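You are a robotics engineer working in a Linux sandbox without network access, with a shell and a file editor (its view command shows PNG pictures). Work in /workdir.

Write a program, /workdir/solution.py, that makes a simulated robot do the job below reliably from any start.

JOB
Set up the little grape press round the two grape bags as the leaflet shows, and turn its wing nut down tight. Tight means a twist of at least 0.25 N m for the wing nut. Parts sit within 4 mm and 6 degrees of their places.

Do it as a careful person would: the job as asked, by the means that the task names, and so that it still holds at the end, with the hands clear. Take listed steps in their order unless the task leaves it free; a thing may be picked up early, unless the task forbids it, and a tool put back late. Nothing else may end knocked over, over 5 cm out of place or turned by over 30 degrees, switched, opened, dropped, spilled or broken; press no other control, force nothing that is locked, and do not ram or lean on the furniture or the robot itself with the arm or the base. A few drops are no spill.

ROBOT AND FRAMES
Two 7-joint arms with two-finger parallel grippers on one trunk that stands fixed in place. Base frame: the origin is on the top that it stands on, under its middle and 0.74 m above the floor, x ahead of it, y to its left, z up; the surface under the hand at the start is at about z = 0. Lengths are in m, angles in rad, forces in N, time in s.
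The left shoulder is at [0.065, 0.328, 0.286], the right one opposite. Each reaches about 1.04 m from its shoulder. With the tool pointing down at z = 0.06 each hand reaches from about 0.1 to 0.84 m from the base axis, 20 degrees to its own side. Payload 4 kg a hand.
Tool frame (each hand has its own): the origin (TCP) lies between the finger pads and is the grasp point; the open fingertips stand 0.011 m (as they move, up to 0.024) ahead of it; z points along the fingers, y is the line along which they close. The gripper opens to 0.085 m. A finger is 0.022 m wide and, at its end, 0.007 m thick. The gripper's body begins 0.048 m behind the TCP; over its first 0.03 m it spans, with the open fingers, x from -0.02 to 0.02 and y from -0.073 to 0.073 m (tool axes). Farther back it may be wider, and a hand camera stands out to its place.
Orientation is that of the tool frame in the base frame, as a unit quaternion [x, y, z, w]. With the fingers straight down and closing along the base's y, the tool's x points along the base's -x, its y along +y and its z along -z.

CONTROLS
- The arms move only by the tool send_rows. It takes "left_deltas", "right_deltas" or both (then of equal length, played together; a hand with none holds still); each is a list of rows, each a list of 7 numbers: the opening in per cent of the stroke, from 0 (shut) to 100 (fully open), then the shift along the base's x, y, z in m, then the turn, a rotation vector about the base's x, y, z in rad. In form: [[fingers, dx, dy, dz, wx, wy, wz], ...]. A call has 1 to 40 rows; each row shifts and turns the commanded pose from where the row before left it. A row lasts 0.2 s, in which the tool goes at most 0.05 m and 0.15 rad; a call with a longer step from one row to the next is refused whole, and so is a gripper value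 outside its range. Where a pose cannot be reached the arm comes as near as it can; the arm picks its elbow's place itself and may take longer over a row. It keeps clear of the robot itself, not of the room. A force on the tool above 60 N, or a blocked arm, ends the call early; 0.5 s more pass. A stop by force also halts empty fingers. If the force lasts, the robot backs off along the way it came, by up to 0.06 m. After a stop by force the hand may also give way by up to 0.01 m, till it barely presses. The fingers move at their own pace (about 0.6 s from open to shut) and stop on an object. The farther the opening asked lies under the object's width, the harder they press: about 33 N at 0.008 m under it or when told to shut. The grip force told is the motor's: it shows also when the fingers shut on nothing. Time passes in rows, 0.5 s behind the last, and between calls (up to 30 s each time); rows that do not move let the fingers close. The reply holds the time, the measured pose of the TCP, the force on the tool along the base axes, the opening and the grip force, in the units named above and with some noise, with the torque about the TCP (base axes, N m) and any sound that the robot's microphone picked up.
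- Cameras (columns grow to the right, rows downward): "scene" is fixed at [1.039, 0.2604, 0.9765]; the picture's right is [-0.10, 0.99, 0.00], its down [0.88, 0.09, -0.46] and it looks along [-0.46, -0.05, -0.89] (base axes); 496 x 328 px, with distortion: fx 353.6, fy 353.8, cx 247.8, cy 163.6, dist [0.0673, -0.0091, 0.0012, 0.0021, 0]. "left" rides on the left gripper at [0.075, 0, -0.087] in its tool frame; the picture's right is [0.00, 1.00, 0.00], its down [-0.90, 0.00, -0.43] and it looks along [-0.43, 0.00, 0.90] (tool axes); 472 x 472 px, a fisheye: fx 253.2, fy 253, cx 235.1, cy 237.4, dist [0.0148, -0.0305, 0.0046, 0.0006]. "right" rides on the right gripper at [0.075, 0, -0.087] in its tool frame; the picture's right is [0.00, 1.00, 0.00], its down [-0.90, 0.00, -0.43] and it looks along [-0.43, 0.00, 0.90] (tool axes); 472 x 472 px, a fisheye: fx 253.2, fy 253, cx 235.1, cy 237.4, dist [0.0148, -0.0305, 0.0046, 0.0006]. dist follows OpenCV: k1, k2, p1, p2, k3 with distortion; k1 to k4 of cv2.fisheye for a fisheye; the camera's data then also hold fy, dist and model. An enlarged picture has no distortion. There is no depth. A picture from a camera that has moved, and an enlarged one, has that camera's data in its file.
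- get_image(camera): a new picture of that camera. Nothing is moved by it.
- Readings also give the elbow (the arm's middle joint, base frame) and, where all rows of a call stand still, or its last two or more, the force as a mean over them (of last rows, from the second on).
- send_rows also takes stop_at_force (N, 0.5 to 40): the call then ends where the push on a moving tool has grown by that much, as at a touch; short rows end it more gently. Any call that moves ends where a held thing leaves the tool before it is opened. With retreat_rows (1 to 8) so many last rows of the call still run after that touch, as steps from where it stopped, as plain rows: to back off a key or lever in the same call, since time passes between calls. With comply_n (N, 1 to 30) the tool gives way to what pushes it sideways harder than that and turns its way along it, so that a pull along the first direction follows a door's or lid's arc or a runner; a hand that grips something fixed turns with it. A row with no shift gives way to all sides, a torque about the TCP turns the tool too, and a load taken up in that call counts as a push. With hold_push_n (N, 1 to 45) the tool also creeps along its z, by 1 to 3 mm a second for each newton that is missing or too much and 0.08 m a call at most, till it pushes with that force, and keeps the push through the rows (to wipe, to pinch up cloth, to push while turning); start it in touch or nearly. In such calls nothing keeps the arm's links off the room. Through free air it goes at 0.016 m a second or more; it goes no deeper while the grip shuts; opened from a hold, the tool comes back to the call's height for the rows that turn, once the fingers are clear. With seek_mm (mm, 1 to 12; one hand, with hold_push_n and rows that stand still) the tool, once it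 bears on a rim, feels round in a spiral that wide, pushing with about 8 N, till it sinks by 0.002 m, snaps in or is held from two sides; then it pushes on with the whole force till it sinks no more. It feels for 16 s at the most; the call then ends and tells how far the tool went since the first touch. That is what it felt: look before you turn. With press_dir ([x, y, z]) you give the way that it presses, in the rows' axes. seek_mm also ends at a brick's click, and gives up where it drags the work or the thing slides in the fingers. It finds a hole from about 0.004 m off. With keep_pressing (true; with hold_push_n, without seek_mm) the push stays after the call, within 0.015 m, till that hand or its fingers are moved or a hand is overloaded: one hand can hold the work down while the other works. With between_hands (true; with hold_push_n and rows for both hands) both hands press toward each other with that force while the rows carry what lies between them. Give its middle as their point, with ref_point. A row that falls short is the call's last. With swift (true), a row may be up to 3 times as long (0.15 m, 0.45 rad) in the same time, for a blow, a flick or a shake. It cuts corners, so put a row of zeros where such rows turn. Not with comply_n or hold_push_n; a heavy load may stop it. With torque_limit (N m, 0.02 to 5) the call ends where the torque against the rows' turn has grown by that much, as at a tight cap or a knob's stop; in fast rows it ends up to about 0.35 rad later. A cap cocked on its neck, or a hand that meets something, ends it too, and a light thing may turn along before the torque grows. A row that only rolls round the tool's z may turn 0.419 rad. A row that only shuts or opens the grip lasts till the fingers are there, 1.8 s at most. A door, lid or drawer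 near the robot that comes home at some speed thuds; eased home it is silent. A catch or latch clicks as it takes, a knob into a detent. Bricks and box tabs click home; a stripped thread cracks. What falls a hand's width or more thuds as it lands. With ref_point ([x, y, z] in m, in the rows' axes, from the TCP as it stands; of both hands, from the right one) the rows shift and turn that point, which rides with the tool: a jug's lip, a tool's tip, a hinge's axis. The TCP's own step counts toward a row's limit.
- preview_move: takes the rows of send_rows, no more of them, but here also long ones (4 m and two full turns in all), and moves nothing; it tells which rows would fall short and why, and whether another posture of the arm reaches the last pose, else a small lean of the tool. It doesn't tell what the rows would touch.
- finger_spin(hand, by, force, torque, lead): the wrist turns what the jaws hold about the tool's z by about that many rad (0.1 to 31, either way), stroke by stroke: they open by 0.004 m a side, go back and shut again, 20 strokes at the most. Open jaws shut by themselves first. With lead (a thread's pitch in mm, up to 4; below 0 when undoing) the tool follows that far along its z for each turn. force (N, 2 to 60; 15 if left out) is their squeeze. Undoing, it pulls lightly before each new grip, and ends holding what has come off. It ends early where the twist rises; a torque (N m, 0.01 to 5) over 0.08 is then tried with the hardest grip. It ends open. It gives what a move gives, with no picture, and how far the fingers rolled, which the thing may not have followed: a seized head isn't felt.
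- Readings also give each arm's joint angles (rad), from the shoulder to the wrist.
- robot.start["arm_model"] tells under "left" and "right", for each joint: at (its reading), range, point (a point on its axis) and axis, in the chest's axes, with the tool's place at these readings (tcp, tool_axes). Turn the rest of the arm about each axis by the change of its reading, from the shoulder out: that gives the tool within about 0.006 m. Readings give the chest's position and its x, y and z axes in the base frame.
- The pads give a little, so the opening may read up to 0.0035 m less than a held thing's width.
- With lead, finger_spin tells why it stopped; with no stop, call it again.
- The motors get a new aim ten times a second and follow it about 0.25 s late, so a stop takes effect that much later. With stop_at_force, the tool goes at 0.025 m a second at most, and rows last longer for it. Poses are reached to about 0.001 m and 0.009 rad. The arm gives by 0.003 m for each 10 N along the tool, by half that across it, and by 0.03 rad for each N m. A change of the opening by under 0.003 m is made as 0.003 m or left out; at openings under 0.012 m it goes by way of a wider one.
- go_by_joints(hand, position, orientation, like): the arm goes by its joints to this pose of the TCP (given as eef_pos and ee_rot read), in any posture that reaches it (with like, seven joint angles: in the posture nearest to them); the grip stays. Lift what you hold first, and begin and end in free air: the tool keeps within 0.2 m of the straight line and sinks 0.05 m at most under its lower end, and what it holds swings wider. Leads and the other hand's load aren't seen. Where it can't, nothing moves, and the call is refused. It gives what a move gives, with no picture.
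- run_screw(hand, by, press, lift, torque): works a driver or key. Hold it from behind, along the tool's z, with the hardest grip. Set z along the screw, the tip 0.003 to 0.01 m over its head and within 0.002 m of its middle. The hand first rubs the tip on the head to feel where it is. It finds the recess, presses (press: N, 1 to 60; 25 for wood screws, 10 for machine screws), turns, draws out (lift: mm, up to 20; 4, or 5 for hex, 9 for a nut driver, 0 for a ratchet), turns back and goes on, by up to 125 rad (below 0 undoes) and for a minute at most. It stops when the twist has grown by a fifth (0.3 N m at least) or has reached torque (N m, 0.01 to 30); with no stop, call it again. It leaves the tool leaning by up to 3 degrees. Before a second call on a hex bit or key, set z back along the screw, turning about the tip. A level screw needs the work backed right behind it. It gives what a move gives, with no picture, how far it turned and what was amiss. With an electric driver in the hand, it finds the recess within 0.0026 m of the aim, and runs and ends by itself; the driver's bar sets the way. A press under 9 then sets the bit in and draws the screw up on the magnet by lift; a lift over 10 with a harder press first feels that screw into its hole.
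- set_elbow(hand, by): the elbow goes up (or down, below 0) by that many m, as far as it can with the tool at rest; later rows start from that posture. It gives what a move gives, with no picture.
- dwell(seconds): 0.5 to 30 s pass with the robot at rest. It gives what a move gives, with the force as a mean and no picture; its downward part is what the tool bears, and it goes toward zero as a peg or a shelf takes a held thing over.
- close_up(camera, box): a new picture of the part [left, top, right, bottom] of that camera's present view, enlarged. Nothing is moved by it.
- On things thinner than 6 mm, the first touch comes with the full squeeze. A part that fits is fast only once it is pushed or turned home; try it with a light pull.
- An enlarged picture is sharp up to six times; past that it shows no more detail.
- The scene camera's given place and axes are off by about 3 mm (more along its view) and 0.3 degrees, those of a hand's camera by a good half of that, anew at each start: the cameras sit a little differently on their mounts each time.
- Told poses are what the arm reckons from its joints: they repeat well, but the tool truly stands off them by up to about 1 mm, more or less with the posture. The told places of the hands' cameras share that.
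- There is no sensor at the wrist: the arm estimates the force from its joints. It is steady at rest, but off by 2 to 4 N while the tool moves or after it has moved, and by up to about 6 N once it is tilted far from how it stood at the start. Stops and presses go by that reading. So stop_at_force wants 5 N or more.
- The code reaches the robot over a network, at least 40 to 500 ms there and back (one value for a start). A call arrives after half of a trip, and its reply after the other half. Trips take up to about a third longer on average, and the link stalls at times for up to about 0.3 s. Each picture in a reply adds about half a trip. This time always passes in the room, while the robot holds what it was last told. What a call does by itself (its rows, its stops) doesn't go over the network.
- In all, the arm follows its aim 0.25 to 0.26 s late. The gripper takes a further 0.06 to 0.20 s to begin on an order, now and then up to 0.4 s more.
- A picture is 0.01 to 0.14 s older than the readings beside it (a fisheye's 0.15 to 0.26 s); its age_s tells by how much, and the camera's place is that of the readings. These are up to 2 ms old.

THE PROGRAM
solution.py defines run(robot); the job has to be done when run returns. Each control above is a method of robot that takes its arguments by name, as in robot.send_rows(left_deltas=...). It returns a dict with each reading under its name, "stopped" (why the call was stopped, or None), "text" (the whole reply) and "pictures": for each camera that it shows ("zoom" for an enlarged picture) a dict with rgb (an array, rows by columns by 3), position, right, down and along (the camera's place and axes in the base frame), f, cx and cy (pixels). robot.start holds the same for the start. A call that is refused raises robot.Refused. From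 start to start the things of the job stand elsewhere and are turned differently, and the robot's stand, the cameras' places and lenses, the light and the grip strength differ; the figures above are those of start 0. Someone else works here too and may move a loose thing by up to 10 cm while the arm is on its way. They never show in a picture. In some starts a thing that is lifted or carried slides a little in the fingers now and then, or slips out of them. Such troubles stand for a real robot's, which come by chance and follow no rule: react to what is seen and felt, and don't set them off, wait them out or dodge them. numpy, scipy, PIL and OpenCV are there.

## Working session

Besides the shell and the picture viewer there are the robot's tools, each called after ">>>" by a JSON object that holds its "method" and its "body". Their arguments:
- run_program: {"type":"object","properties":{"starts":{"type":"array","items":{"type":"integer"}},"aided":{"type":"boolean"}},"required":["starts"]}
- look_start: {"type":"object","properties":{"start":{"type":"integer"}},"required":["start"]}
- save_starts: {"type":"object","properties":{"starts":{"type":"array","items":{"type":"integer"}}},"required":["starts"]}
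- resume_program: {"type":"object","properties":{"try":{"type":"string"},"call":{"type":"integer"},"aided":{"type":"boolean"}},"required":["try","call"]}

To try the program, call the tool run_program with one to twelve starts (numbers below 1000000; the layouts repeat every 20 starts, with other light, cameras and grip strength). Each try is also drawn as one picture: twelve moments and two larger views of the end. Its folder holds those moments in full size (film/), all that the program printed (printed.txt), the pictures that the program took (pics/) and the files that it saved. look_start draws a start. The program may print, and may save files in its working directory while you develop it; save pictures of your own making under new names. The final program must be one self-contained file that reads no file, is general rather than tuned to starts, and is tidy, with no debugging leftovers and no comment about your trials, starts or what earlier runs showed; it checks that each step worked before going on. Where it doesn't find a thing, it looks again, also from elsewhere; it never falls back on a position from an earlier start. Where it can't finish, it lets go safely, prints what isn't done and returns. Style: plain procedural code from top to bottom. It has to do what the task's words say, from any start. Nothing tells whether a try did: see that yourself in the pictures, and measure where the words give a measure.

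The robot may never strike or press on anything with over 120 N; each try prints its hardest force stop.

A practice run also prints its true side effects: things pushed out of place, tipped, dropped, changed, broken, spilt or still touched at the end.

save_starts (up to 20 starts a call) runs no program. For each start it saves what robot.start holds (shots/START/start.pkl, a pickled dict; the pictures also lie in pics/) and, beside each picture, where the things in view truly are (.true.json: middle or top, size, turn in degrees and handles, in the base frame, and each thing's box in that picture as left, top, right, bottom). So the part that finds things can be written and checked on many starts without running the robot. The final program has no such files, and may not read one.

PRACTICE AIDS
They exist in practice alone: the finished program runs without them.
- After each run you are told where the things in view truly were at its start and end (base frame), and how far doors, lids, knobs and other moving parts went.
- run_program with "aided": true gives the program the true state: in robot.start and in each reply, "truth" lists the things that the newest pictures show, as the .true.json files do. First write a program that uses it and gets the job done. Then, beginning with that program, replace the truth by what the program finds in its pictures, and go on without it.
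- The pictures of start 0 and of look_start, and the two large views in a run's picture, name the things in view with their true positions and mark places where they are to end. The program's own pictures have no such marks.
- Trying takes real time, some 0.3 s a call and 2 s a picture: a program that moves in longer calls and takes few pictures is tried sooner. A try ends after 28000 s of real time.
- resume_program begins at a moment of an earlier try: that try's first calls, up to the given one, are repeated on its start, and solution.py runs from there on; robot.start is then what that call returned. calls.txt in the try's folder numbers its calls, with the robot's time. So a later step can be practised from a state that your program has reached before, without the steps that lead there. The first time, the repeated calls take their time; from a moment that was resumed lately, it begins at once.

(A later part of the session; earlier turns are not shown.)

```bash
cd /workdir && ls && wc -l src/* && cat build.py && cat src/a_geom.py src/b_shapes.py
```

```text
bak
build.py
dev.py
model_fit.pkl
mont.py
pics
runs
shots
showview.py
solution.py
src
start0
t_col.py
t_dbg.py
t_err.py
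t_find.py
t_grip.py
t_grip2.py
t_lay.py
t_leaf.py
t_lying.py
t_model.py
t_plan.py
t_pocket.py
t_pole.py
t_reach.py
t_search.py
t_staple.py
v
   154 src/a_geom.py
   157 src/b_shapes.py
   164 src/c_fit.py
   162 src/d_find.py
   197 src/e_reach.py
   198 src/f_plan.py
   118 src/g_move.py
   222 src/h_look.py
   134 src/hh_search.py
   204 src/i_work.py
   162 src/j_job.py
    59 src/x_basic.py
    58 src/x_dev.py
    24 src/x_explore.py
    44 src/x_nut.py
    42 src/x_param.py
    24 src/x_pocket.py
    33 src/x_probe.py
    31 src/x_run.py
    17 src/x_survey.py
  2204 total
import sys,glob,os,re
args=sys.argv[1:]
main=sorted(os.path.basename(p)[:-3] for p in glob.glob('/workdir/src/[a-w]*_*.py'))
text=''.join(open(f'/workdir/src/{n}.py').read() for n in main+args)
if not args:
    text=''.join(l for l in text.splitlines(True) if not re.match(r'\s*(note\(|if "[A-Z]+" in globals\(\))',l))
open('/workdir/solution.py','w').write(text)
import functools
import itertools

import cv2
import numpy as np
from scipy.spatial.transform import Rotation, Slerp

UP = np.array([0.0, 0.0, 1.0])
HANDS = ("left", "right")
CONTRAST = np.array([[0.33, 1.0, 0.0], [0.33, -1.0, -1.0], [0.33, 0.0, 1.0]], np.float32)


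# ---------------------------------------------------------------- poses

def unit(v):
    v = np.asarray(v, float)
    return v / (np.linalg.norm(v, axis=-1, keepdims=True) + 1e-12)


def turn(vec):
    """Rotation matrix of a rotation vector."""
    return cv2.Rodrigues(np.asarray(vec, float))[0]


def rotvec(R):
    return Rotation.from_matrix(R).as_rotvec()


def pose(p=(0, 0, 0), R=np.eye(3)):
    T = np.eye(4)
    T[:3, :3], T[:3, 3] = R, p
    return T


def flat(x, y, z=0.0, yaw=0.0):
    return pose((x, y, z), turn((0, 0, yaw)))


def inv(T):
    return pose(-T[:3, :3].T @ T[:3, 3], T[:3, :3].T)


def apply(T, points):
    return np.asarray(points, float) @ T[:3, :3].T + T[:3, 3]


def shifted(T, by):
    return pose(T[:3, 3] + by, T[:3, :3])


def twisted(T, twist, about):
    """T shifted by twist[:3] and turned by twist[3:] about a point."""
    R = turn(twist[3:])
    return pose(about + twist[:3] + R @ (T[:3, 3] - about), R @ T[:3, :3])


def yaw_of(T):
    return np.arctan2(T[1, 0], T[0, 0])


def wrap(angle, period=2 * np.pi):
    return (angle + period / 2) % period - period / 2


def gap(A, B):
    """Distance and angle between two poses."""
    return np.linalg.norm(A[:3, 3] - B[:3, 3]), np.linalg.norm(rotvec(A[:3, :3].T @ B[:3, :3]))


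# ---------------------------------------------------------------- solids

def loft(rings, colour, solid=True, edges=True):
    """A piece stretched over rings of equally many corners: its faces, edges and corners."""
    V = np.array(rings, float)
    caps = [unit(np.cross(r - r.mean(0), np.roll(r, -1, 0) - r.mean(0)).sum(0)) for r in (V[0], V[-1])]
    if caps[1] @ (V[-1].mean(0) - V[0].mean(0)) < 0:
        return loft(V[:, ::-1], colour, solid, edges)
    W = np.roll(V, -1, 1)
    side = unit(np.cross(W[1:] - V[:-1], V[1:] - W[:-1]))
    faces = np.concatenate([np.broadcast_to(-caps[0], V[:1].shape), side, np.broadcast_to(caps[1], V[:1].shape)])
    lines = np.concatenate([np.stack([V, W, faces[:-1], faces[1:]], 2).reshape(-1, 4, 3),
                            np.stack([V[:-1], V[1:], side, np.roll(side, 1, 1)], 2).reshape(-1, 4, 3)])
    corners = V.reshape(-1, 3)
    normals = np.concatenate([[-caps[0], caps[1]], side.reshape(-1, 3)])
    return {"corners": corners, "normals": normals, "offsets": (corners @ normals.T).max(0), "colour": colour,
            "solid": solid, "rings": V, "lines": lines if edges else lines[:0], "middle": corners.mean(0),
            "radius": np.linalg.norm(corners - corners.mean(0), axis=1).max()}


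def prism(outline, z0, z1, colour, place=np.eye(4), **options):
    rings = [apply(place, np.c_[outline, np.broadcast_to(z, len(outline))]) for z in (z0, z1)]
    return loft(rings, colour, **options)


def rectangle(x0, x1, y0, y1):
    return np.array([[x0, y0], [x1, y0], [x1, y1], [x0, y1]])


def arc(radius, a0, a1, count):
    a = np.linspace(a0, a1, count)
    return radius * np.c_[np.cos(a), np.sin(a)]


def circle(radius, count=24, at=(0, 0)):
    return arc(radius, 0, 2 * np.pi, count + 1)[:-1] + at


def bore(outline, z):
    """The rim of a hole in a face that looks up."""
    piece = prism(outline, z - 1e-4, z, None, solid=False)
    top = piece["lines"][len(outline):2 * len(outline)].copy()
    top[:, 2] = unit(UP + 0.02 * top[:, 2])
    return dict(piece, lines=top, hole=True)


def model(pieces, spacing=0.003):
    """Pieces joined to a model, with points sampled along their edges."""
    lines = np.concatenate([p["lines"] for p in pieces])
    owner = np.concatenate([np.full(len(p["lines"]), i) for i, p in enumerate(pieces)])
    bend = np.array([-1 if p.get("smooth") else 2 if p.get("hole") else 0.6 for p in pieces])
    crease = (lines[:, 2] * lines[:, 3]).sum(1) < bend[owner]
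    counts = np.maximum(1, np.round(np.linalg.norm(lines[:, 1] - lines[:, 0], axis=1) / spacing)).astype(int)
    line = np.repeat(np.arange(len(lines)), counts)
    part = np.concatenate([(np.arange(n) + 0.5) / n for n in counts] + [np.zeros(0)])
    corners = np.concatenate([p["corners"] for p in pieces])
    middle = (corners.min(0) + corners.max(0)) / 2
    return {"pieces": pieces, "line": line, "part": part, "owner": owner[line], "crease": crease[line],
            "points": lines[line, 0] + part[:, None] * (lines[line, 1] - lines[line, 0]),
            "runs": unit(lines[line, 1] - lines[line, 0]), "faces": lines[line, 2:],
            "corners": corners, "middle": middle, "radius": np.linalg.norm(corners - middle, axis=1).max()}


def hidden(points, eye, blockers):
    """Which points lie behind a solid of the blockers (model, pose, growth), seen from the eye."""
    out = np.zeros(len(points), bool)
    for shape, T, growth in blockers:
        back = inv(T)
        e = apply(back, eye)
        rays = apply(back, points) - e
        length = np.linalg.norm(rays, axis=1)
        rays /= length[:, None]
        for piece in shape["pieces"]:
            if not piece["solid"]:
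                continue
            to = piece["middle"] - e
            near = np.flatnonzero(~out & (to @ to - (rays @ to) ** 2 < (piece["radius"] + abs(growth)) ** 2))
            if len(near):
                slope = rays[near] @ piece["normals"].T
                cross = (piece["offsets"] + growth - piece["normals"] @ e) / np.where(slope == 0, 1e-12, slope)
                enter = np.where(slope < 0, cross, 0).max(1)
                leave = np.where(slope >= 0, cross, 9).min(1)
                out[near] = enter < np.minimum(leave, length[near] - 0.0005)
    return out


# ---------------------------------------------------------------- the parts and the gripper

FLOOR, NUT_SEAT, THREAD_START, SPINDLE_TOP = 0.04, 0.19, 0.2005, 0.209
EYE = np.array([0.0852, 0.011, 0.086])
PIN_LENGTH = 0.027
STROKE = 0.085
LEAFLET_FACE = pose((0, -0.0965, 0), turn((np.pi / 3, 0, 0)))


def pan_pieces():
    south = -np.pi / 2
    outer = np.r_[[[0.0178, -0.135]], arc(0.11, south + 0.162, south + 2 * np.pi - 0.162, 48), [[-0.0178, -0.135]]]
    inner = np.r_[[[-0.014, -0.135]], arc(0.1047, south + 2 * np.pi - 0.134, south + 0.134, 48), [[0.014, -0.135]]]
    pieces = [prism(np.r_[outer, inner], np.repeat([0.042, 0.037], 50), 0.0554, "red", solid=False),
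              prism(circle(0.107), 0.03, FLOOR, "red", edges=False),
              prism(rectangle(-0.016, 0.016, -0.134, -0.1), 0.03, FLOOR, "red", edges=False),
              loft([np.c_[circle(r, 16), np.full(16, z)] for r, z in
                    ((0.007, FLOOR), (0.007, SPINDLE_TOP - 0.004), (0.005, SPINDLE_TOP))], "pale")]
    for side in (1, -1):
        pieces += [prism(rectangle(0.077, 0.083, -0.0048, 0.0048), FLOOR, 0.048, "red", flat(0, 0, 0, -side * south + a))
                   for a in np.radians([-50, 0, 50])]
        pieces.append(prism(rectangle(side * 0.064, side * 0.078, -0.0022, 0.0022), FLOOR, 0.0437, "red"))
    return pieces


def half_pieces():
    pieces = [prism(rectangle(0.065, 0.0732, -0.009, 0.009), 0, 0.1, "wood", flat(0, 0, 0, a))
              for a in np.linspace(0.1873, np.pi - 0.1873, 10)]
    hoop = np.r_[arc(0.0754, 0.045, np.pi - 0.045, 25), arc(0.072, np.pi - 0.045, 0.045, 25)]
    pieces += [prism(hoop, z, z + 0.014, "dark", solid=False) for z in (0.012, 0.0723)]
    for side in (1, -1):
        at = (side * EYE[0], EYE[1])
        pieces += [prism(circle(0.007, 16, at), 0.064, EYE[2], "dark"), bore(circle(0.0036, 16, at), EYE[2])]
    return pieces


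def bag_pieces():
    oval = np.sign(circle(1)) * np.abs(circle(1)) ** 0.773
    bag = loft([np.c_[oval * (a, b), np.full(24, z)] for a, b, z in
                ((0.037, 0.0166, 0), (0.0437, 0.0199, 0.007), (0.046, 0.0208, 0.025), (0.0437, 0.0199, 0.044),
                 (0.037, 0.017, 0.05))], "purple")
    return [dict(bag, smooth=True)]


def staple_pieces():
    core = np.repeat(rectangle(-0.0034, 0.0034, -0.0154, 0.0154), 4, 0)
    rounding = np.concatenate([arc(0.0015, a, a + np.pi / 2, 4) for a in np.pi * np.array([1, 1.5, 0, 0.5])])
    head = loft([np.c_[core + share * rounding, np.full(16, PIN_LENGTH + z)] for share, z in
                 ((0.3, 0), (0.75, 0.0005), (1, 0.0015), (1, 0.0285), (0.75, 0.0295), (0.3, 0.03))], "yellow")
    pins = [loft([np.c_[circle(r, 16, (0, y)), np.full(16, z)] for r, z in
                  ((0.0008, 0), (0.003, 0.004), (0.003, PIN_LENGTH))], "pale") for y in (EYE[1], -EYE[1])]
    return [dict(piece, smooth=True) for piece in (head, *pins)]


def board_pieces():
    outline = np.r_[arc(0.063, 0.031, np.pi - 0.031, 25), rectangle(-0.009, 0.009, 0.002, 0.009)[[0, 3, 2, 1]]]
    return [prism(outline, 0, 0.012, "wood"), prism(rectangle(-0.043, 0.043, 0.019, 0.039), 0.012, 0.03, "wood")]


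def nut_pieces():
    wing = np.array([[0.015, 0.0075], [0.0457, 0.0154], [0.0478, 0.0308], [0.0364, 0.0326], [0.015, 0.0225]])
    wings = [loft([np.c_[side * wing[:, 0], np.full(5, y), wing[:, 1]] for y in (-0.0058, 0.0058)], "red")
             for side in (1, -1)]
    return [prism(circle(0.017, 32), 0, 0.028, "red"), bore(circle(0.0073), 0.028), *wings]


def leaflet_pieces():
    rungs = np.linspace(0, 0.305, 7)
    pieces = [prism(rectangle(-0.21, 0.21, a, b), -0.002, 0, "pale", LEAFLET_FACE) for a, b in zip(rungs, rungs[1:])]
    drawings = [(x, y, 0.025) for x in (-0.154, -0.052, 0.05, 0.152) for y in (0.125, 0.217)]
    for x, y, r in drawings + [(-0.156, 0.022, 0.018), (-0.026, 0.047, 0.028), (0.127, 0.052, 0.03)]:
        pieces.append(prism(circle(r, 10, (x, y)), 0, 0.001, "print", LEAFLET_FACE, solid=False, edges=False))
    return pieces


SHAPES = {
    "pan": model(pan_pieces()),
    "bag": model(bag_pieces(), 0.002),
    "half": model(half_pieces()),
    "staple": model(staple_pieces(), 0.001),
    "board": model(board_pieces(), 0.002),
    "block": model([prism(rectangle(-0.045, 0.045, -0.011, 0.011), 0, 0.022, "wood")], 0.002),
    "plate": model([prism(circle(0.044, 48), 0, 0.006, "dark"), prism(circle(0.018, 32), 0.006, 0.026, "dark"),
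                    bore(circle(0.0076), 0.026)], 0.002),
    "nut": model(nut_pieces(), 0.002),
    "holder": model([prism(rectangle(-0.075, 0.075, -0.025, 0.025), 0, 0.029, "wood")]),
    "leaflet": model(leaflet_pieces(), 0.01),
    "robot": model([prism(circle(0.047), 0, 0.045, None), prism(rectangle(-0.11, 0.03, -0.035, 0.035), 0, 0.125, None),
                    prism(circle(0.04, 12, (-0.04, 0)), 0, 1.0, None),
                    *[prism(circle(0.056, 12, (0.06, y)), 0, 0.78, None) for y in (0.33, -0.33)]], 1.0),
}


def linkage(width):
    """The angle of the finger links, and how far the finger tips stand ahead of the TCP, at an opening."""
    angle = np.arcsin((width / 2 - 0.0057) / 0.0575)
    return angle, 0.0575 * np.cos(angle) - 0.0331


def link_piece(a, b, radius, half_a, half_b):
    """A gripper link between two joints (y, z), half_a and half_b wide along the tool's x."""
    run = unit(np.subtract(b, a)) * radius
    out = np.array([run[1], -run[0]])
    outline = np.array([a - run + out / 2, a + out, b + out, b + run + out / 2,
                        b + run - out / 2, b - out, a - out, a - run - out / 2])
    halves = np.array([half_a, half_a, half_b, half_b, half_b, half_b, half_a, half_a])
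    return loft([np.c_[s * halves, outline] for s in (-1, 1)], "dark")


@functools.lru_cache(maxsize=None)
def gripper_at(millimetres):
    y = millimetres / 2000
    angle, tip = linkage(2 * y)
    knuckle = np.array([y + 0.0075, tip - 0.0445])
    heel = knuckle + (0.018, -0.0065)
    crank = np.array([0.0306, -0.0836])
    crank_end = crank + 0.0318 * np.array([np.cos(0.57 - angle), np.sin(0.57 - angle)])
    back = rectangle(y + 0.007, y + 0.013, tip - 0.04, tip - 0.0065)
    bridge = np.array([[y + 0.007, tip - 0.038], [y + 0.013, tip - 0.038], heel + 0.004, heel + (0.004, -0.005),
                       knuckle - 0.005])
    pieces = [loft([np.c_[rectangle(-a, a, -b, b), np.full(4, z)] for a, b, z in
                    ((0.012, 0.021, -0.049), (0.026, 0.043, -0.083), (0.034, 0.038, -0.105))], "dark"),
              prism(circle(0.039, 12), -0.17, -0.105, "dark"), prism(circle(0.046, 12), -0.3, -0.17, "dark"),
              prism(rectangle(-0.054, -0.03, -0.018, 0.018), -0.124, -0.085, "dark"),
              prism(rectangle(0.04, 0.1, -0.016, 0.016), -0.13, -0.085, "dark", solid=False),
              prism(rectangle(0.03, 0.08, -0.046, 0.046), -0.17, -0.14, "dark")]
    for side in (np.array([1, 1]), np.array([-1, 1])):
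        pad = rectangle(y, y + 0.007, tip - 0.0375, tip)
        pieces += [loft([np.c_[np.full(len(shape), x), shape * side] for x in (-half, half)], "dark")
                   for shape, half in ((pad, 0.011), (back, 0.0075), (bridge, 0.0075))]
        pieces += [link_piece(side * (0.0132, -0.0776), side * knuckle, 0.006, 0.0195, 0.0135),
                   link_piece(side * crank_end, side * heel, 0.006, 0.0135, 0.0135),
                   link_piece(side * crank, side * crank_end, 0.009, 0.006, 0.006)]
    return model(pieces, 1.0)


def gripper(width):
    return gripper_at(int(round(1000 * np.clip(width, 0, STROKE))))


def skin(shape):
    """Points all over a model's surface, closer together on its small pieces."""
    if "skin" not in shape:
        points = [shape["corners"]]
        for piece in shape["pieces"]:
            step = np.clip(piece["radius"] / 10, 0.002, 0.009)
            for a, b in piece["lines"][:, :2]:
                points.append(np.linspace(a, b, int(np.linalg.norm(b - a) / step) + 2))
            if piece["solid"]:
                low, high = piece["corners"].min(0), piece["corners"].max(0)
                grid = np.stack(np.meshgrid(*map(np.arange, low, high, [1.5 * step] * 3)), -1).reshape(-1, 3)
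                depth = (piece["offsets"] - grid @ piece["normals"].T).min(1)
                points.append(grid[(depth >= 0) & (depth < 1.5 * step)])
        shape["skin"] = np.concatenate(points)
    return shape["skin"]
```

```bash
cd /workdir && cat src/c_fit.py src/d_find.py
```

```text
# ---------------------------------------------------------------- fitting models to pictures

def project(view, points):
    """Pixels of points given in the base frame."""
    x, y, z = apply(inv(view["pose"]), np.atleast_2d(points)).T
    k = view.get("dist")
    if view.get("model") == "fisheye":
        r = np.hypot(x, y) + 1e-12
        a = np.arctan2(r, z)
        scale = a * (1 + a * a * (k[0] + a * a * (k[1] + a * a * (k[2] + a * a * k[3])))) / r
        u, v = x * scale, y * scale
    else:
        u, v = x / np.maximum(z, 1e-3), y / np.maximum(z, 1e-3)
        if k is not None:
            r2 = np.minimum(u * u + v * v, 2.0)
            scale = 1 + r2 * (k[0] + r2 * (k[1] + r2 * k[4]))
            u, v = (u * scale + 2 * k[2] * u * v + k[3] * (r2 + 2 * u * u),
                    v * scale + 2 * k[3] * u * v + k[2] * (r2 + 2 * v * v))
    return np.stack([view["cx"] + view["f"] * u, view["cy"] + view.get("fy", view["f"]) * v], 1)


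def in_picture(view, pixels, border=3):
    rows, cols = view["rgb"].shape[:2]
    inside = ((pixels >= border) & (pixels <= np.array([cols, rows]) - 1 - border)).all(1)
    if view.get("model") == "fisheye":
        inside &= np.hypot(pixels[:, 0] - view["cx"], pixels[:, 1] - view["cy"]) < 1.08 * view["f"]
    return inside


def sample(image, pixels):
    flat_pixels = np.asarray(pixels, np.float32).reshape(-1, 2)
    padded = np.resize(flat_pixels, (len(flat_pixels) // 1000 + 1, 1000, 2))
    values = cv2.remap(image, padded, None, cv2.INTER_LINEAR, borderMode=cv2.BORDER_REPLICATE)
    return values.reshape(-1, *image.shape[2:])[:len(flat_pixels)].reshape(*pixels.shape[:-1], *image.shape[2:])


def seen_edges(view, shape, T, blockers=()):
    """Indices of the model's edge points that a view shows."""
    eye = view["pose"][:3, 3]
    facing = np.einsum("nfk,nk->nf", shape["faces"], apply(inv(T), eye) - shape["points"]) > 0
    index = np.flatnonzero((facing[:, 0] != facing[:, 1]) | (shape["crease"] & facing[:, 0]))
    index = index[in_picture(view, project(view, apply(T, shape["points"][index])))]
    blockers = [(shape, T, -0.0002), *blockers, *view.get("blockers", ())]
    return index[~hidden(apply(T, shape["points"][index]), eye, blockers)]


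def edge_profiles(view, shape, T, reach, blockers=()):
    """Contrast across each visible edge, out to reach metres on either side, and how a shift moves the edge."""
    index = seen_edges(view, shape, T, blockers)
    points = apply(T, shape["points"][index])
    pixels = project(view, points)
    moves = np.stack([project(view, points + 1e-5 * axis) - pixels for axis in np.eye(3)], 2) / 1e-5
    along = np.einsum("nij,nj->ni", moves, shape["runs"][index] @ T[:3, :3].T)
    scale = np.linalg.norm(moves, axis=(1, 2)) / np.sqrt(2)
    keep = np.linalg.norm(along, axis=1) > 0.25 * scale
    if keep.sum() < 5:
        return None
    index, points, pixels, moves, along = index[keep], points[keep], pixels[keep], moves[keep], unit(along[keep])
    across = np.stack([along[:, 1], -along[:, 0]], 1)
    scale = float(np.median(scale))
    step = max(0.6, reach * scale / 28)
    count = int(max(6, reach * scale / step)) + 2
    offsets = step * np.arange(-count, count + 1)
    image = cv2.GaussianBlur(view["rgb"].astype(np.float32), (0, 0), max(0.7, 0.7 * step))
    line = pixels[:, None] + offsets[None, :, None] * across[:, None]
    spread = max(1.0, 0.001 * scale)
    colour = sum(sample(image, line + s * spread * along[:, None]) for s in (-1, 0, 1)) / 3
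    change = (colour[:, 2:] - colour[:, :-2]) @ CONTRAST / (colour[:, 1:-1].mean(2, keepdims=True) + 25)
    strength = np.linalg.norm(change, axis=2) * max(1.0, 1.1 / step)
    return {"index": index, "points": points, "pixels": pixels, "across": across, "strength": strength, "step": step,
            "scale": scale, "slope": np.einsum("ni,nij->nj", across, moves)}


def edge_peaks(profile):
    """Offsets in pixels of the contrast peaks across each edge, and how much each counts (0 to 1)."""
    s = profile["strength"]
    before, here, after = s[:, :-2], s[:, 1:-1], s[:, 2:]
    fine = np.clip(0.5 * (before - after) / np.minimum(before - 2 * here + after, -1e-9), -0.5, 0.5)
    offsets = (np.arange(here.shape[1]) - here.shape[1] // 2 + fine) * profile["step"]
    weight = here ** 2 / (here ** 2 + 0.07 ** 2) * (0.6 + 0.4 * here / (here + 0.3))
    return offsets, np.where((here >= before) & (here > after), weight, 0)


def pull(profile, moved, width):
    """For edges moved by so many pixels: what is left to the nearest good peak, and its weight."""
    if "peaks" not in profile:
        profile["peaks"] = edge_peaks(profile)
    offsets, weight = profile["peaks"]
    rest = offsets - moved[:, None]
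    near = weight * np.exp(-0.5 * (rest / width) ** 2)
    rows, best = np.arange(len(rest)), near.argmax(1)
    return rest[rows, best], near[rows, best]


def twist_slope(profile, about):
    return np.c_[profile["slope"], np.cross(profile["points"] - about, profile["slope"])]


def freedom(shifts, turns, axes=np.eye(3)):
    """Twists by which a pose is unsure: shifts along and turns (degrees) about the given axes."""
    spans = np.zeros((6, 6))
    spans[:3, :3], spans[3:, 3:] = axes * shifts, axes * np.radians(turns)
    return spans[:, np.abs(spans).sum(0) > 0]


def coarse_search(profiles, spans, about, size):
    """The twist, out of a grid over the three widest freedoms, that lays the most edges on contrast."""
    moves = np.linalg.norm(spans[:3], axis=0) + size * np.linalg.norm(spans[3:], axis=0)
    wide = np.argsort(-moves)[:3]
    cell = max(0.0006, (np.prod(2 * moves[wide]) / 6000) ** (1 / len(wide)))
    grid = np.array(list(itertools.product(*[np.linspace(-1, 1, 2 * int(m / cell) + 1) * (m >= cell)
                                             for m in moves[wide]])))
    twists = grid @ spans[:, wide].T
    total, count = np.zeros(len(grid)), 0
    for profile in profiles:
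        some = slice(None, None, len(profile["index"]) // 300 + 1)
        offsets, weight = (a[some] for a in edge_peaks(profile))
        width = max(0.6 * cell * profile["scale"] / profile["step"], 1.0)
        places = np.arange(weight.shape[1])
        near = (weight[:, None, :] * np.exp(-0.5 * ((places[:, None] - places) / width) ** 2)).max(2)
        near[:, [0, -1]] = 0
        moved = twist_slope(profile, about)[some] @ twists.T / profile["step"] + len(places) // 2
        total += np.take_along_axis(near, np.clip(np.rint(moved), 0, len(places) - 1).astype(int), 1).sum(0)
        count += len(near)
    return twists[np.argmax(total / count - 0.02 * (grid ** 2).sum(1))]


def fit(views, shape, T, spans, blockers=(), about=None, search=True):
    """Moves a model within its freedoms till its edges lie on those in the views.

    Returns the pose, the share of its visible edge points that found an edge, and their number."""
    start, anchor = T, shape["middle"] if about is None else apply(inv(T), about)
    size = 0.7 * shape["radius"]
    for span in ((spans, 0.4 * spans) if search else ()):
        about = apply(T, anchor)
        reach = np.linalg.norm(span[:3], axis=0).max() * 1.4 + size * np.linalg.norm(span[3:], axis=0).max()
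        profiles = [p for p in (edge_profiles(v, shape, T, reach + 0.001, blockers) for v in views) if p]
        if profiles:
            T = twisted(T, coarse_search(profiles, span, about, size), about)
    share, count = 0.0, 0
    for width in (0.0009, 0.0005, 0.00035):
        about = apply(T, anchor)
        profiles = [p for p in (edge_profiles(v, shape, T, 4 * width, blockers) for v in views) if p]
        if not profiles:
            return start, 0.0, 0
        so_far = np.r_[about - apply(start, anchor), rotvec(T[:3, :3] @ start[:3, :3].T)]
        so_far = np.linalg.lstsq(spans, so_far, rcond=None)[0]
        x = np.zeros(spans.shape[1])
        for _ in range(5):
            normal, right, found = 4 * np.eye(len(x)), -4 * (so_far + x), []
            for profile in profiles:
                slope = twist_slope(profile, about) @ spans
                pixels = max(width * profile["scale"], 0.8)
                rest, weight = pull(profile, slope @ x, pixels)
                found.append(weight)
                weight = weight / max(0.0007 * profile["scale"], 1.5) ** 2
                normal += slope.T @ (weight[:, None] * slope)
                right += slope.T @ (weight * rest)
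            x += np.linalg.solve(normal, right)
        T = twisted(T, spans @ x, about)
        share, count = np.mean(np.concatenate(found) > 0.15), sum(map(len, found))
    return T, share, count



# ---------------------------------------------------------------- finding things by colour and outline

# log(red / green), log(blue / green) and log(green), each against the table's, and how much they spread
COLOURS = {"table": ((0, 0, -0.15), (0.06, 0.05, 0.45)), "red": ((0.95, -0.14, -0.6), (0.16, 0.08, 0.6)),
           "purple": ((0.6, 0.08, -0.5), (0.13, 0.06, 0.6)), "wood": ((0.48, -0.39, -0.3), (0.09, 0.09, 0.55)),
           "yellow": ((0.48, -0.9, 0), (0.12, 0.18, 0.55)), "dark": ((0.19, -0.11, -0.8), (0.07, 0.06, 0.35)),
           "pale": ((0.24, -0.19, 0.25), (0.06, 0.07, 0.3))}
CODES = {name: code for code, name in enumerate(COLOURS)}
LOOKS = {"pan": ("red",), "bag": ("purple",), "half": ("wood", "dark"), "staple": ("yellow",), "board": ("wood",),
         "block": ("wood",), "plate": ("dark",), "nut": ("red",), "holder": ("wood", "yellow")}
YAWS = {"pan": range(0, 360, 6), "half": range(0, 360, 10), "board": range(0, 360, 10), "plate": (0,)}
TABLE_LOW, TABLE_CELL, TABLE_SIZE = np.array([-0.35, -0.9]), 0.005, (290, 400)


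def colours_at(view, points):
    """The code of the colour that a view shows at each point; -1 outside of the picture."""
    if "shades" not in view:
        rgb = cv2.GaussianBlur(view["rgb"].astype(np.float32), (0, 0), 0.6) + 4
        blue = rgb[(rgb[..., 2] > 1.25 * rgb[..., 0]) & (rgb[..., 1] > 40)]
        red, green, blue = np.moveaxis(np.log(rgb / (np.median(blue, 0) if len(blue) else 100)), 2, 0)
        view["shades"] = np.dstack([red - green, blue - green, green])
    pixels = project(view, points.reshape(-1, 3))
    shades = sample(view["shades"], pixels)
    codes = np.argmin([(((shades - mean) / spread) ** 2).sum(1) for mean, spread in np.float32(list(COLOURS.values()))], 0)
    return np.where(in_picture(view, pixels), codes, -1).reshape(points.shape[:-1])


def ground_grid(low, cell, size):
    return np.dstack([low + cell * np.moveaxis(np.mgrid[:size[0], :size[1]], 0, 2), np.zeros(size)])


def from_above(view, grid, blockers=()):
    """The colours of a view laid out over the table top; -1 where a known thing hides it."""
    codes, coarse = colours_at(view, grid), grid[1::3, 1::3]
    covered = hidden(coarse.reshape(-1, 3), view["pose"][:3, 3], [*blockers, *view["blockers"]])
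    covered = cv2.resize(covered.reshape(coarse.shape[:2]).astype(np.float32), codes.shape[::-1])
    return np.where(covered > 0.2, -1, codes)


def shadow(shape, T, eye, cell):
    """A model's outline as it covers the table from the eye: a mask, and the place of its first cell."""
    def cast(points):
        points = apply(T, points)
        return eye[:2] + (points[:, :2] - eye[:2]) * eye[2] / np.maximum(eye[2] - points[:, 2:], 0.3 * eye[2])

    pieces = [piece for piece in shape["pieces"] if piece["colour"] not in (None, "pale")]
    corners = cast(np.concatenate([piece["corners"] for piece in pieces]))
    low = corners.min(0) - 6 * cell
    mask = np.zeros((np.ptp(corners, axis=0) / cell).astype(int) + 13, np.uint8)
    for piece in pieces:
        for ring in [piece["corners"]] if piece["solid"] else piece["rings"]:
            cells = np.rint(16 * (cast(ring) - low)[:, ::-1] / cell).astype(np.int32)
            cv2.fillPoly(mask, [cv2.convexHull(cells) if piece["solid"] else cells], 1, shift=4)
    return mask, low


def match_blob(kind, rests, eye, codes, blob, low, cell):
    """Poses in which a part would explain a patch of its colour: score, pose and the cells that it claims."""
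    shape, own = SHAPES[kind], np.isin(codes, [CODES[name] for name in LOOKS[kind]])
    cases = [own, codes == CODES["table"], codes == -1, codes == CODES["pale"]]
    inside = np.select(cases, [1, -1, 0, -0.5], -0.2).astype(np.float32)
    around = np.select(cases, [-1, 1, 0, 0], 0.8 if kind == "staple" else 0.4).astype(np.float32)
    spot, found = low + cell * blob.mean(0), []
    for T in (flat(0, 0, 0, np.radians(yaw)) @ rest for rest in rests
              for yaw in (YAWS.get(kind, range(0, 180, 10)) if rest[2, 2] > 0.99 else range(0, 360, 10))):
        middle = apply(T, shape["middle"] * (1, 1, 0.5 if kind == "pan" else 1))
        shrink = 1 - middle[2] / eye[2]
        T = shifted(T, np.r_[eye[:2] + (spot - eye[:2]) * shrink - middle[:2], 0])
        mask, corner = shadow(shape, T, eye, cell)
        if not 0.12 < len(blob) / mask.sum() < 25:
            continue
        core = cv2.erode(mask, np.ones((2, 2), np.uint8)) if mask.sum() > 60 else mask
        band = cv2.dilate(mask, np.ones((7, 7), np.uint8)) - mask
        slack = np.maximum(np.ptp(blob, axis=0) - mask.shape, 0) // 2 + np.array(mask.shape) // 4 + 3
        a = np.maximum(np.rint((corner - low) / cell).astype(int) - slack, 0)
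        window = tuple(slice(i, i + n) for i, n in zip(a, mask.shape + 2 * slack))
        if (np.array(inside[window].shape) < mask.shape).any():
            continue
        scores = sum(cv2.matchTemplate(signs[window], np.float32(weights / weights.sum() / 2), cv2.TM_CCORR)
                     for signs, weights in ((inside, core), (around, band)))
        at = a + np.unravel_index(scores.argmax(), scores.shape)
        cells = tuple((np.argwhere(mask) + at).T)
        found.append((scores.max(), kind, shifted(T, np.r_[(low + cell * at - corner) * shrink, 0]),
                      tuple(index[own[cells]] for index in cells)))
    return found


def find_things(view, wanted, centre, size, cell, blockers=()):
    """What a view shows, out to size from the centre, of the wanted kinds (each with the ways that it may rest)."""
    low, count = np.asarray(centre)[:2] - size, int(2 * size / cell)
    codes, guesses = from_above(view, ground_grid(low, cell, (count, count)), blockers), []
    near_table = cv2.dilate((codes == CODES["table"]).astype(np.uint8), np.ones((int(0.06 / cell),) * 2, np.uint8))
    for kind, rests in wanted.items():
        patches = cv2.morphologyEx((codes == CODES[LOOKS[kind][0]]).astype(np.uint8), cv2.MORPH_OPEN, np.ones((2, 2)))
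        patches = cv2.morphologyEx(patches, cv2.MORPH_CLOSE, np.ones((5, 5) if kind == "half" else (2, 2)))
        _, labels, stats, _ = cv2.connectedComponentsWithStats(patches)
        for label in np.flatnonzero(stats[1:, cv2.CC_STAT_AREA] * cell ** 2 > 0.02 * SHAPES[kind]["radius"] ** 2 + 1e-4):
            blob = np.argwhere(labels == label + 1)
            if near_table[tuple(blob.T)].mean() > (0.3 if kind == "pan" else 0.6):
                guesses += match_blob(kind, rests, view["pose"][:3, 3], codes, blob, low, cell)
    claimed, found = np.zeros((2, *codes.shape), bool), []
    for score, kind, T, cells in sorted(guesses, key=lambda guess: -guess[0]):
        taken = claimed[int(kind == "staple")]
        if score > 0.4 and len(cells[0]) and taken[cells].mean() < 0.25:
            taken[cells] = True
            found.append({"kind": kind, "pose": T, "score": float(score)})
    return found


def table_seen(view):
    """The cells of the table map in which a view shows bare table."""
    return from_above(view, ground_grid(TABLE_LOW, TABLE_CELL, TABLE_SIZE)) == CODES["table"]


def on_table(table, points):
    cells = np.clip(np.rint((points[..., :2] - TABLE_LOW) / TABLE_CELL).astype(int), 0, np.array(TABLE_SIZE) - 1)
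    return table[cells[..., 0], cells[..., 1]]


def table_top(bare):
    """The whole of the table, from the cells that were seen bare."""
    _, labels, stats, _ = cv2.connectedComponentsWithStats(cv2.morphologyEx(np.uint8(bare), cv2.MORPH_OPEN, np.ones((5, 5))))
    cells = np.argwhere((labels > 0) & (stats[labels, cv2.CC_STAT_AREA] > 500))[:, ::-1]
    top = np.zeros(TABLE_SIZE, np.uint8)
    if len(cells):
        cv2.fillPoly(top, [cv2.convexHull(np.int32(cells))], 1)
    return cv2.erode(top, np.ones((7, 7), np.uint8)) > 0


def find_leaflet(views, table):
    """The leaflet: a pale sheet with rows of drawings that rises from a straight line on the table."""
    def placed(guesses, points):
        c, s = np.cos(guesses[:, 2:]), np.sin(guesses[:, 2:])
        return np.dstack([guesses[:, :1] + c * points[:, 0] - s * points[:, 1],
                          guesses[:, 1:2] + s * points[:, 0] + c * points[:, 1], 0 * c + points[:, 2]])

    def on_foot(guesses):
        front, back = (placed(guesses, np.c_[np.linspace(-0.19, 0.19, 7), np.full(7, y), np.zeros(7)])
                       for y in (-0.115, -0.08))
        return on_table(table, front).mean(1) - on_table(table, back).mean(1)

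    def rated(guesses):
        total = on_foot(guesses)
        for view in views:
            paper, ink = (colours_at(view, placed(guesses, points)) for points in (blanks, drawings))
            total += 0.5 * ((paper == CODES["pale"]).mean(1) - (paper == CODES["table"]).mean(1)
                            + np.isin(ink, (CODES["red"], CODES["wood"])).mean(1)
                            - np.isin(ink, (CODES["pale"], CODES["table"])).mean(1))
        return total

    drawings = np.array([piece["middle"] for piece in SHAPES["leaflet"]["pieces"] if piece["colour"] == "print"])
    blanks = apply(LEAFLET_FACE, [(x, y, 0) for x in (-0.2, -0.103, 0, 0.1, 0.2) for y in (0.015, 0.11, 0.2, 0.295)])
    guesses = np.mgrid[-0.15:0.9:0.015, -0.7:0.9:0.015, 0:2 * np.pi:np.pi / 30].reshape(3, -1).T
    guesses = guesses[np.argsort(-on_foot(guesses))[:8000]]
    for step in (0.007, 0.003):
        best = guesses[np.argsort(-rated(guesses))[:12]]
        guesses = (best[:, None] + np.mgrid[-2:3, -2:3, -2:3].reshape(3, -1).T * (step, step, 4 * step)).reshape(-1, 3)
    scores = rated(guesses)
    x, y, yaw = guesses[scores.argmax()]
    return {"kind": "leaflet", "pose": flat(x, y, 0, yaw), "score": scores.max()}
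```

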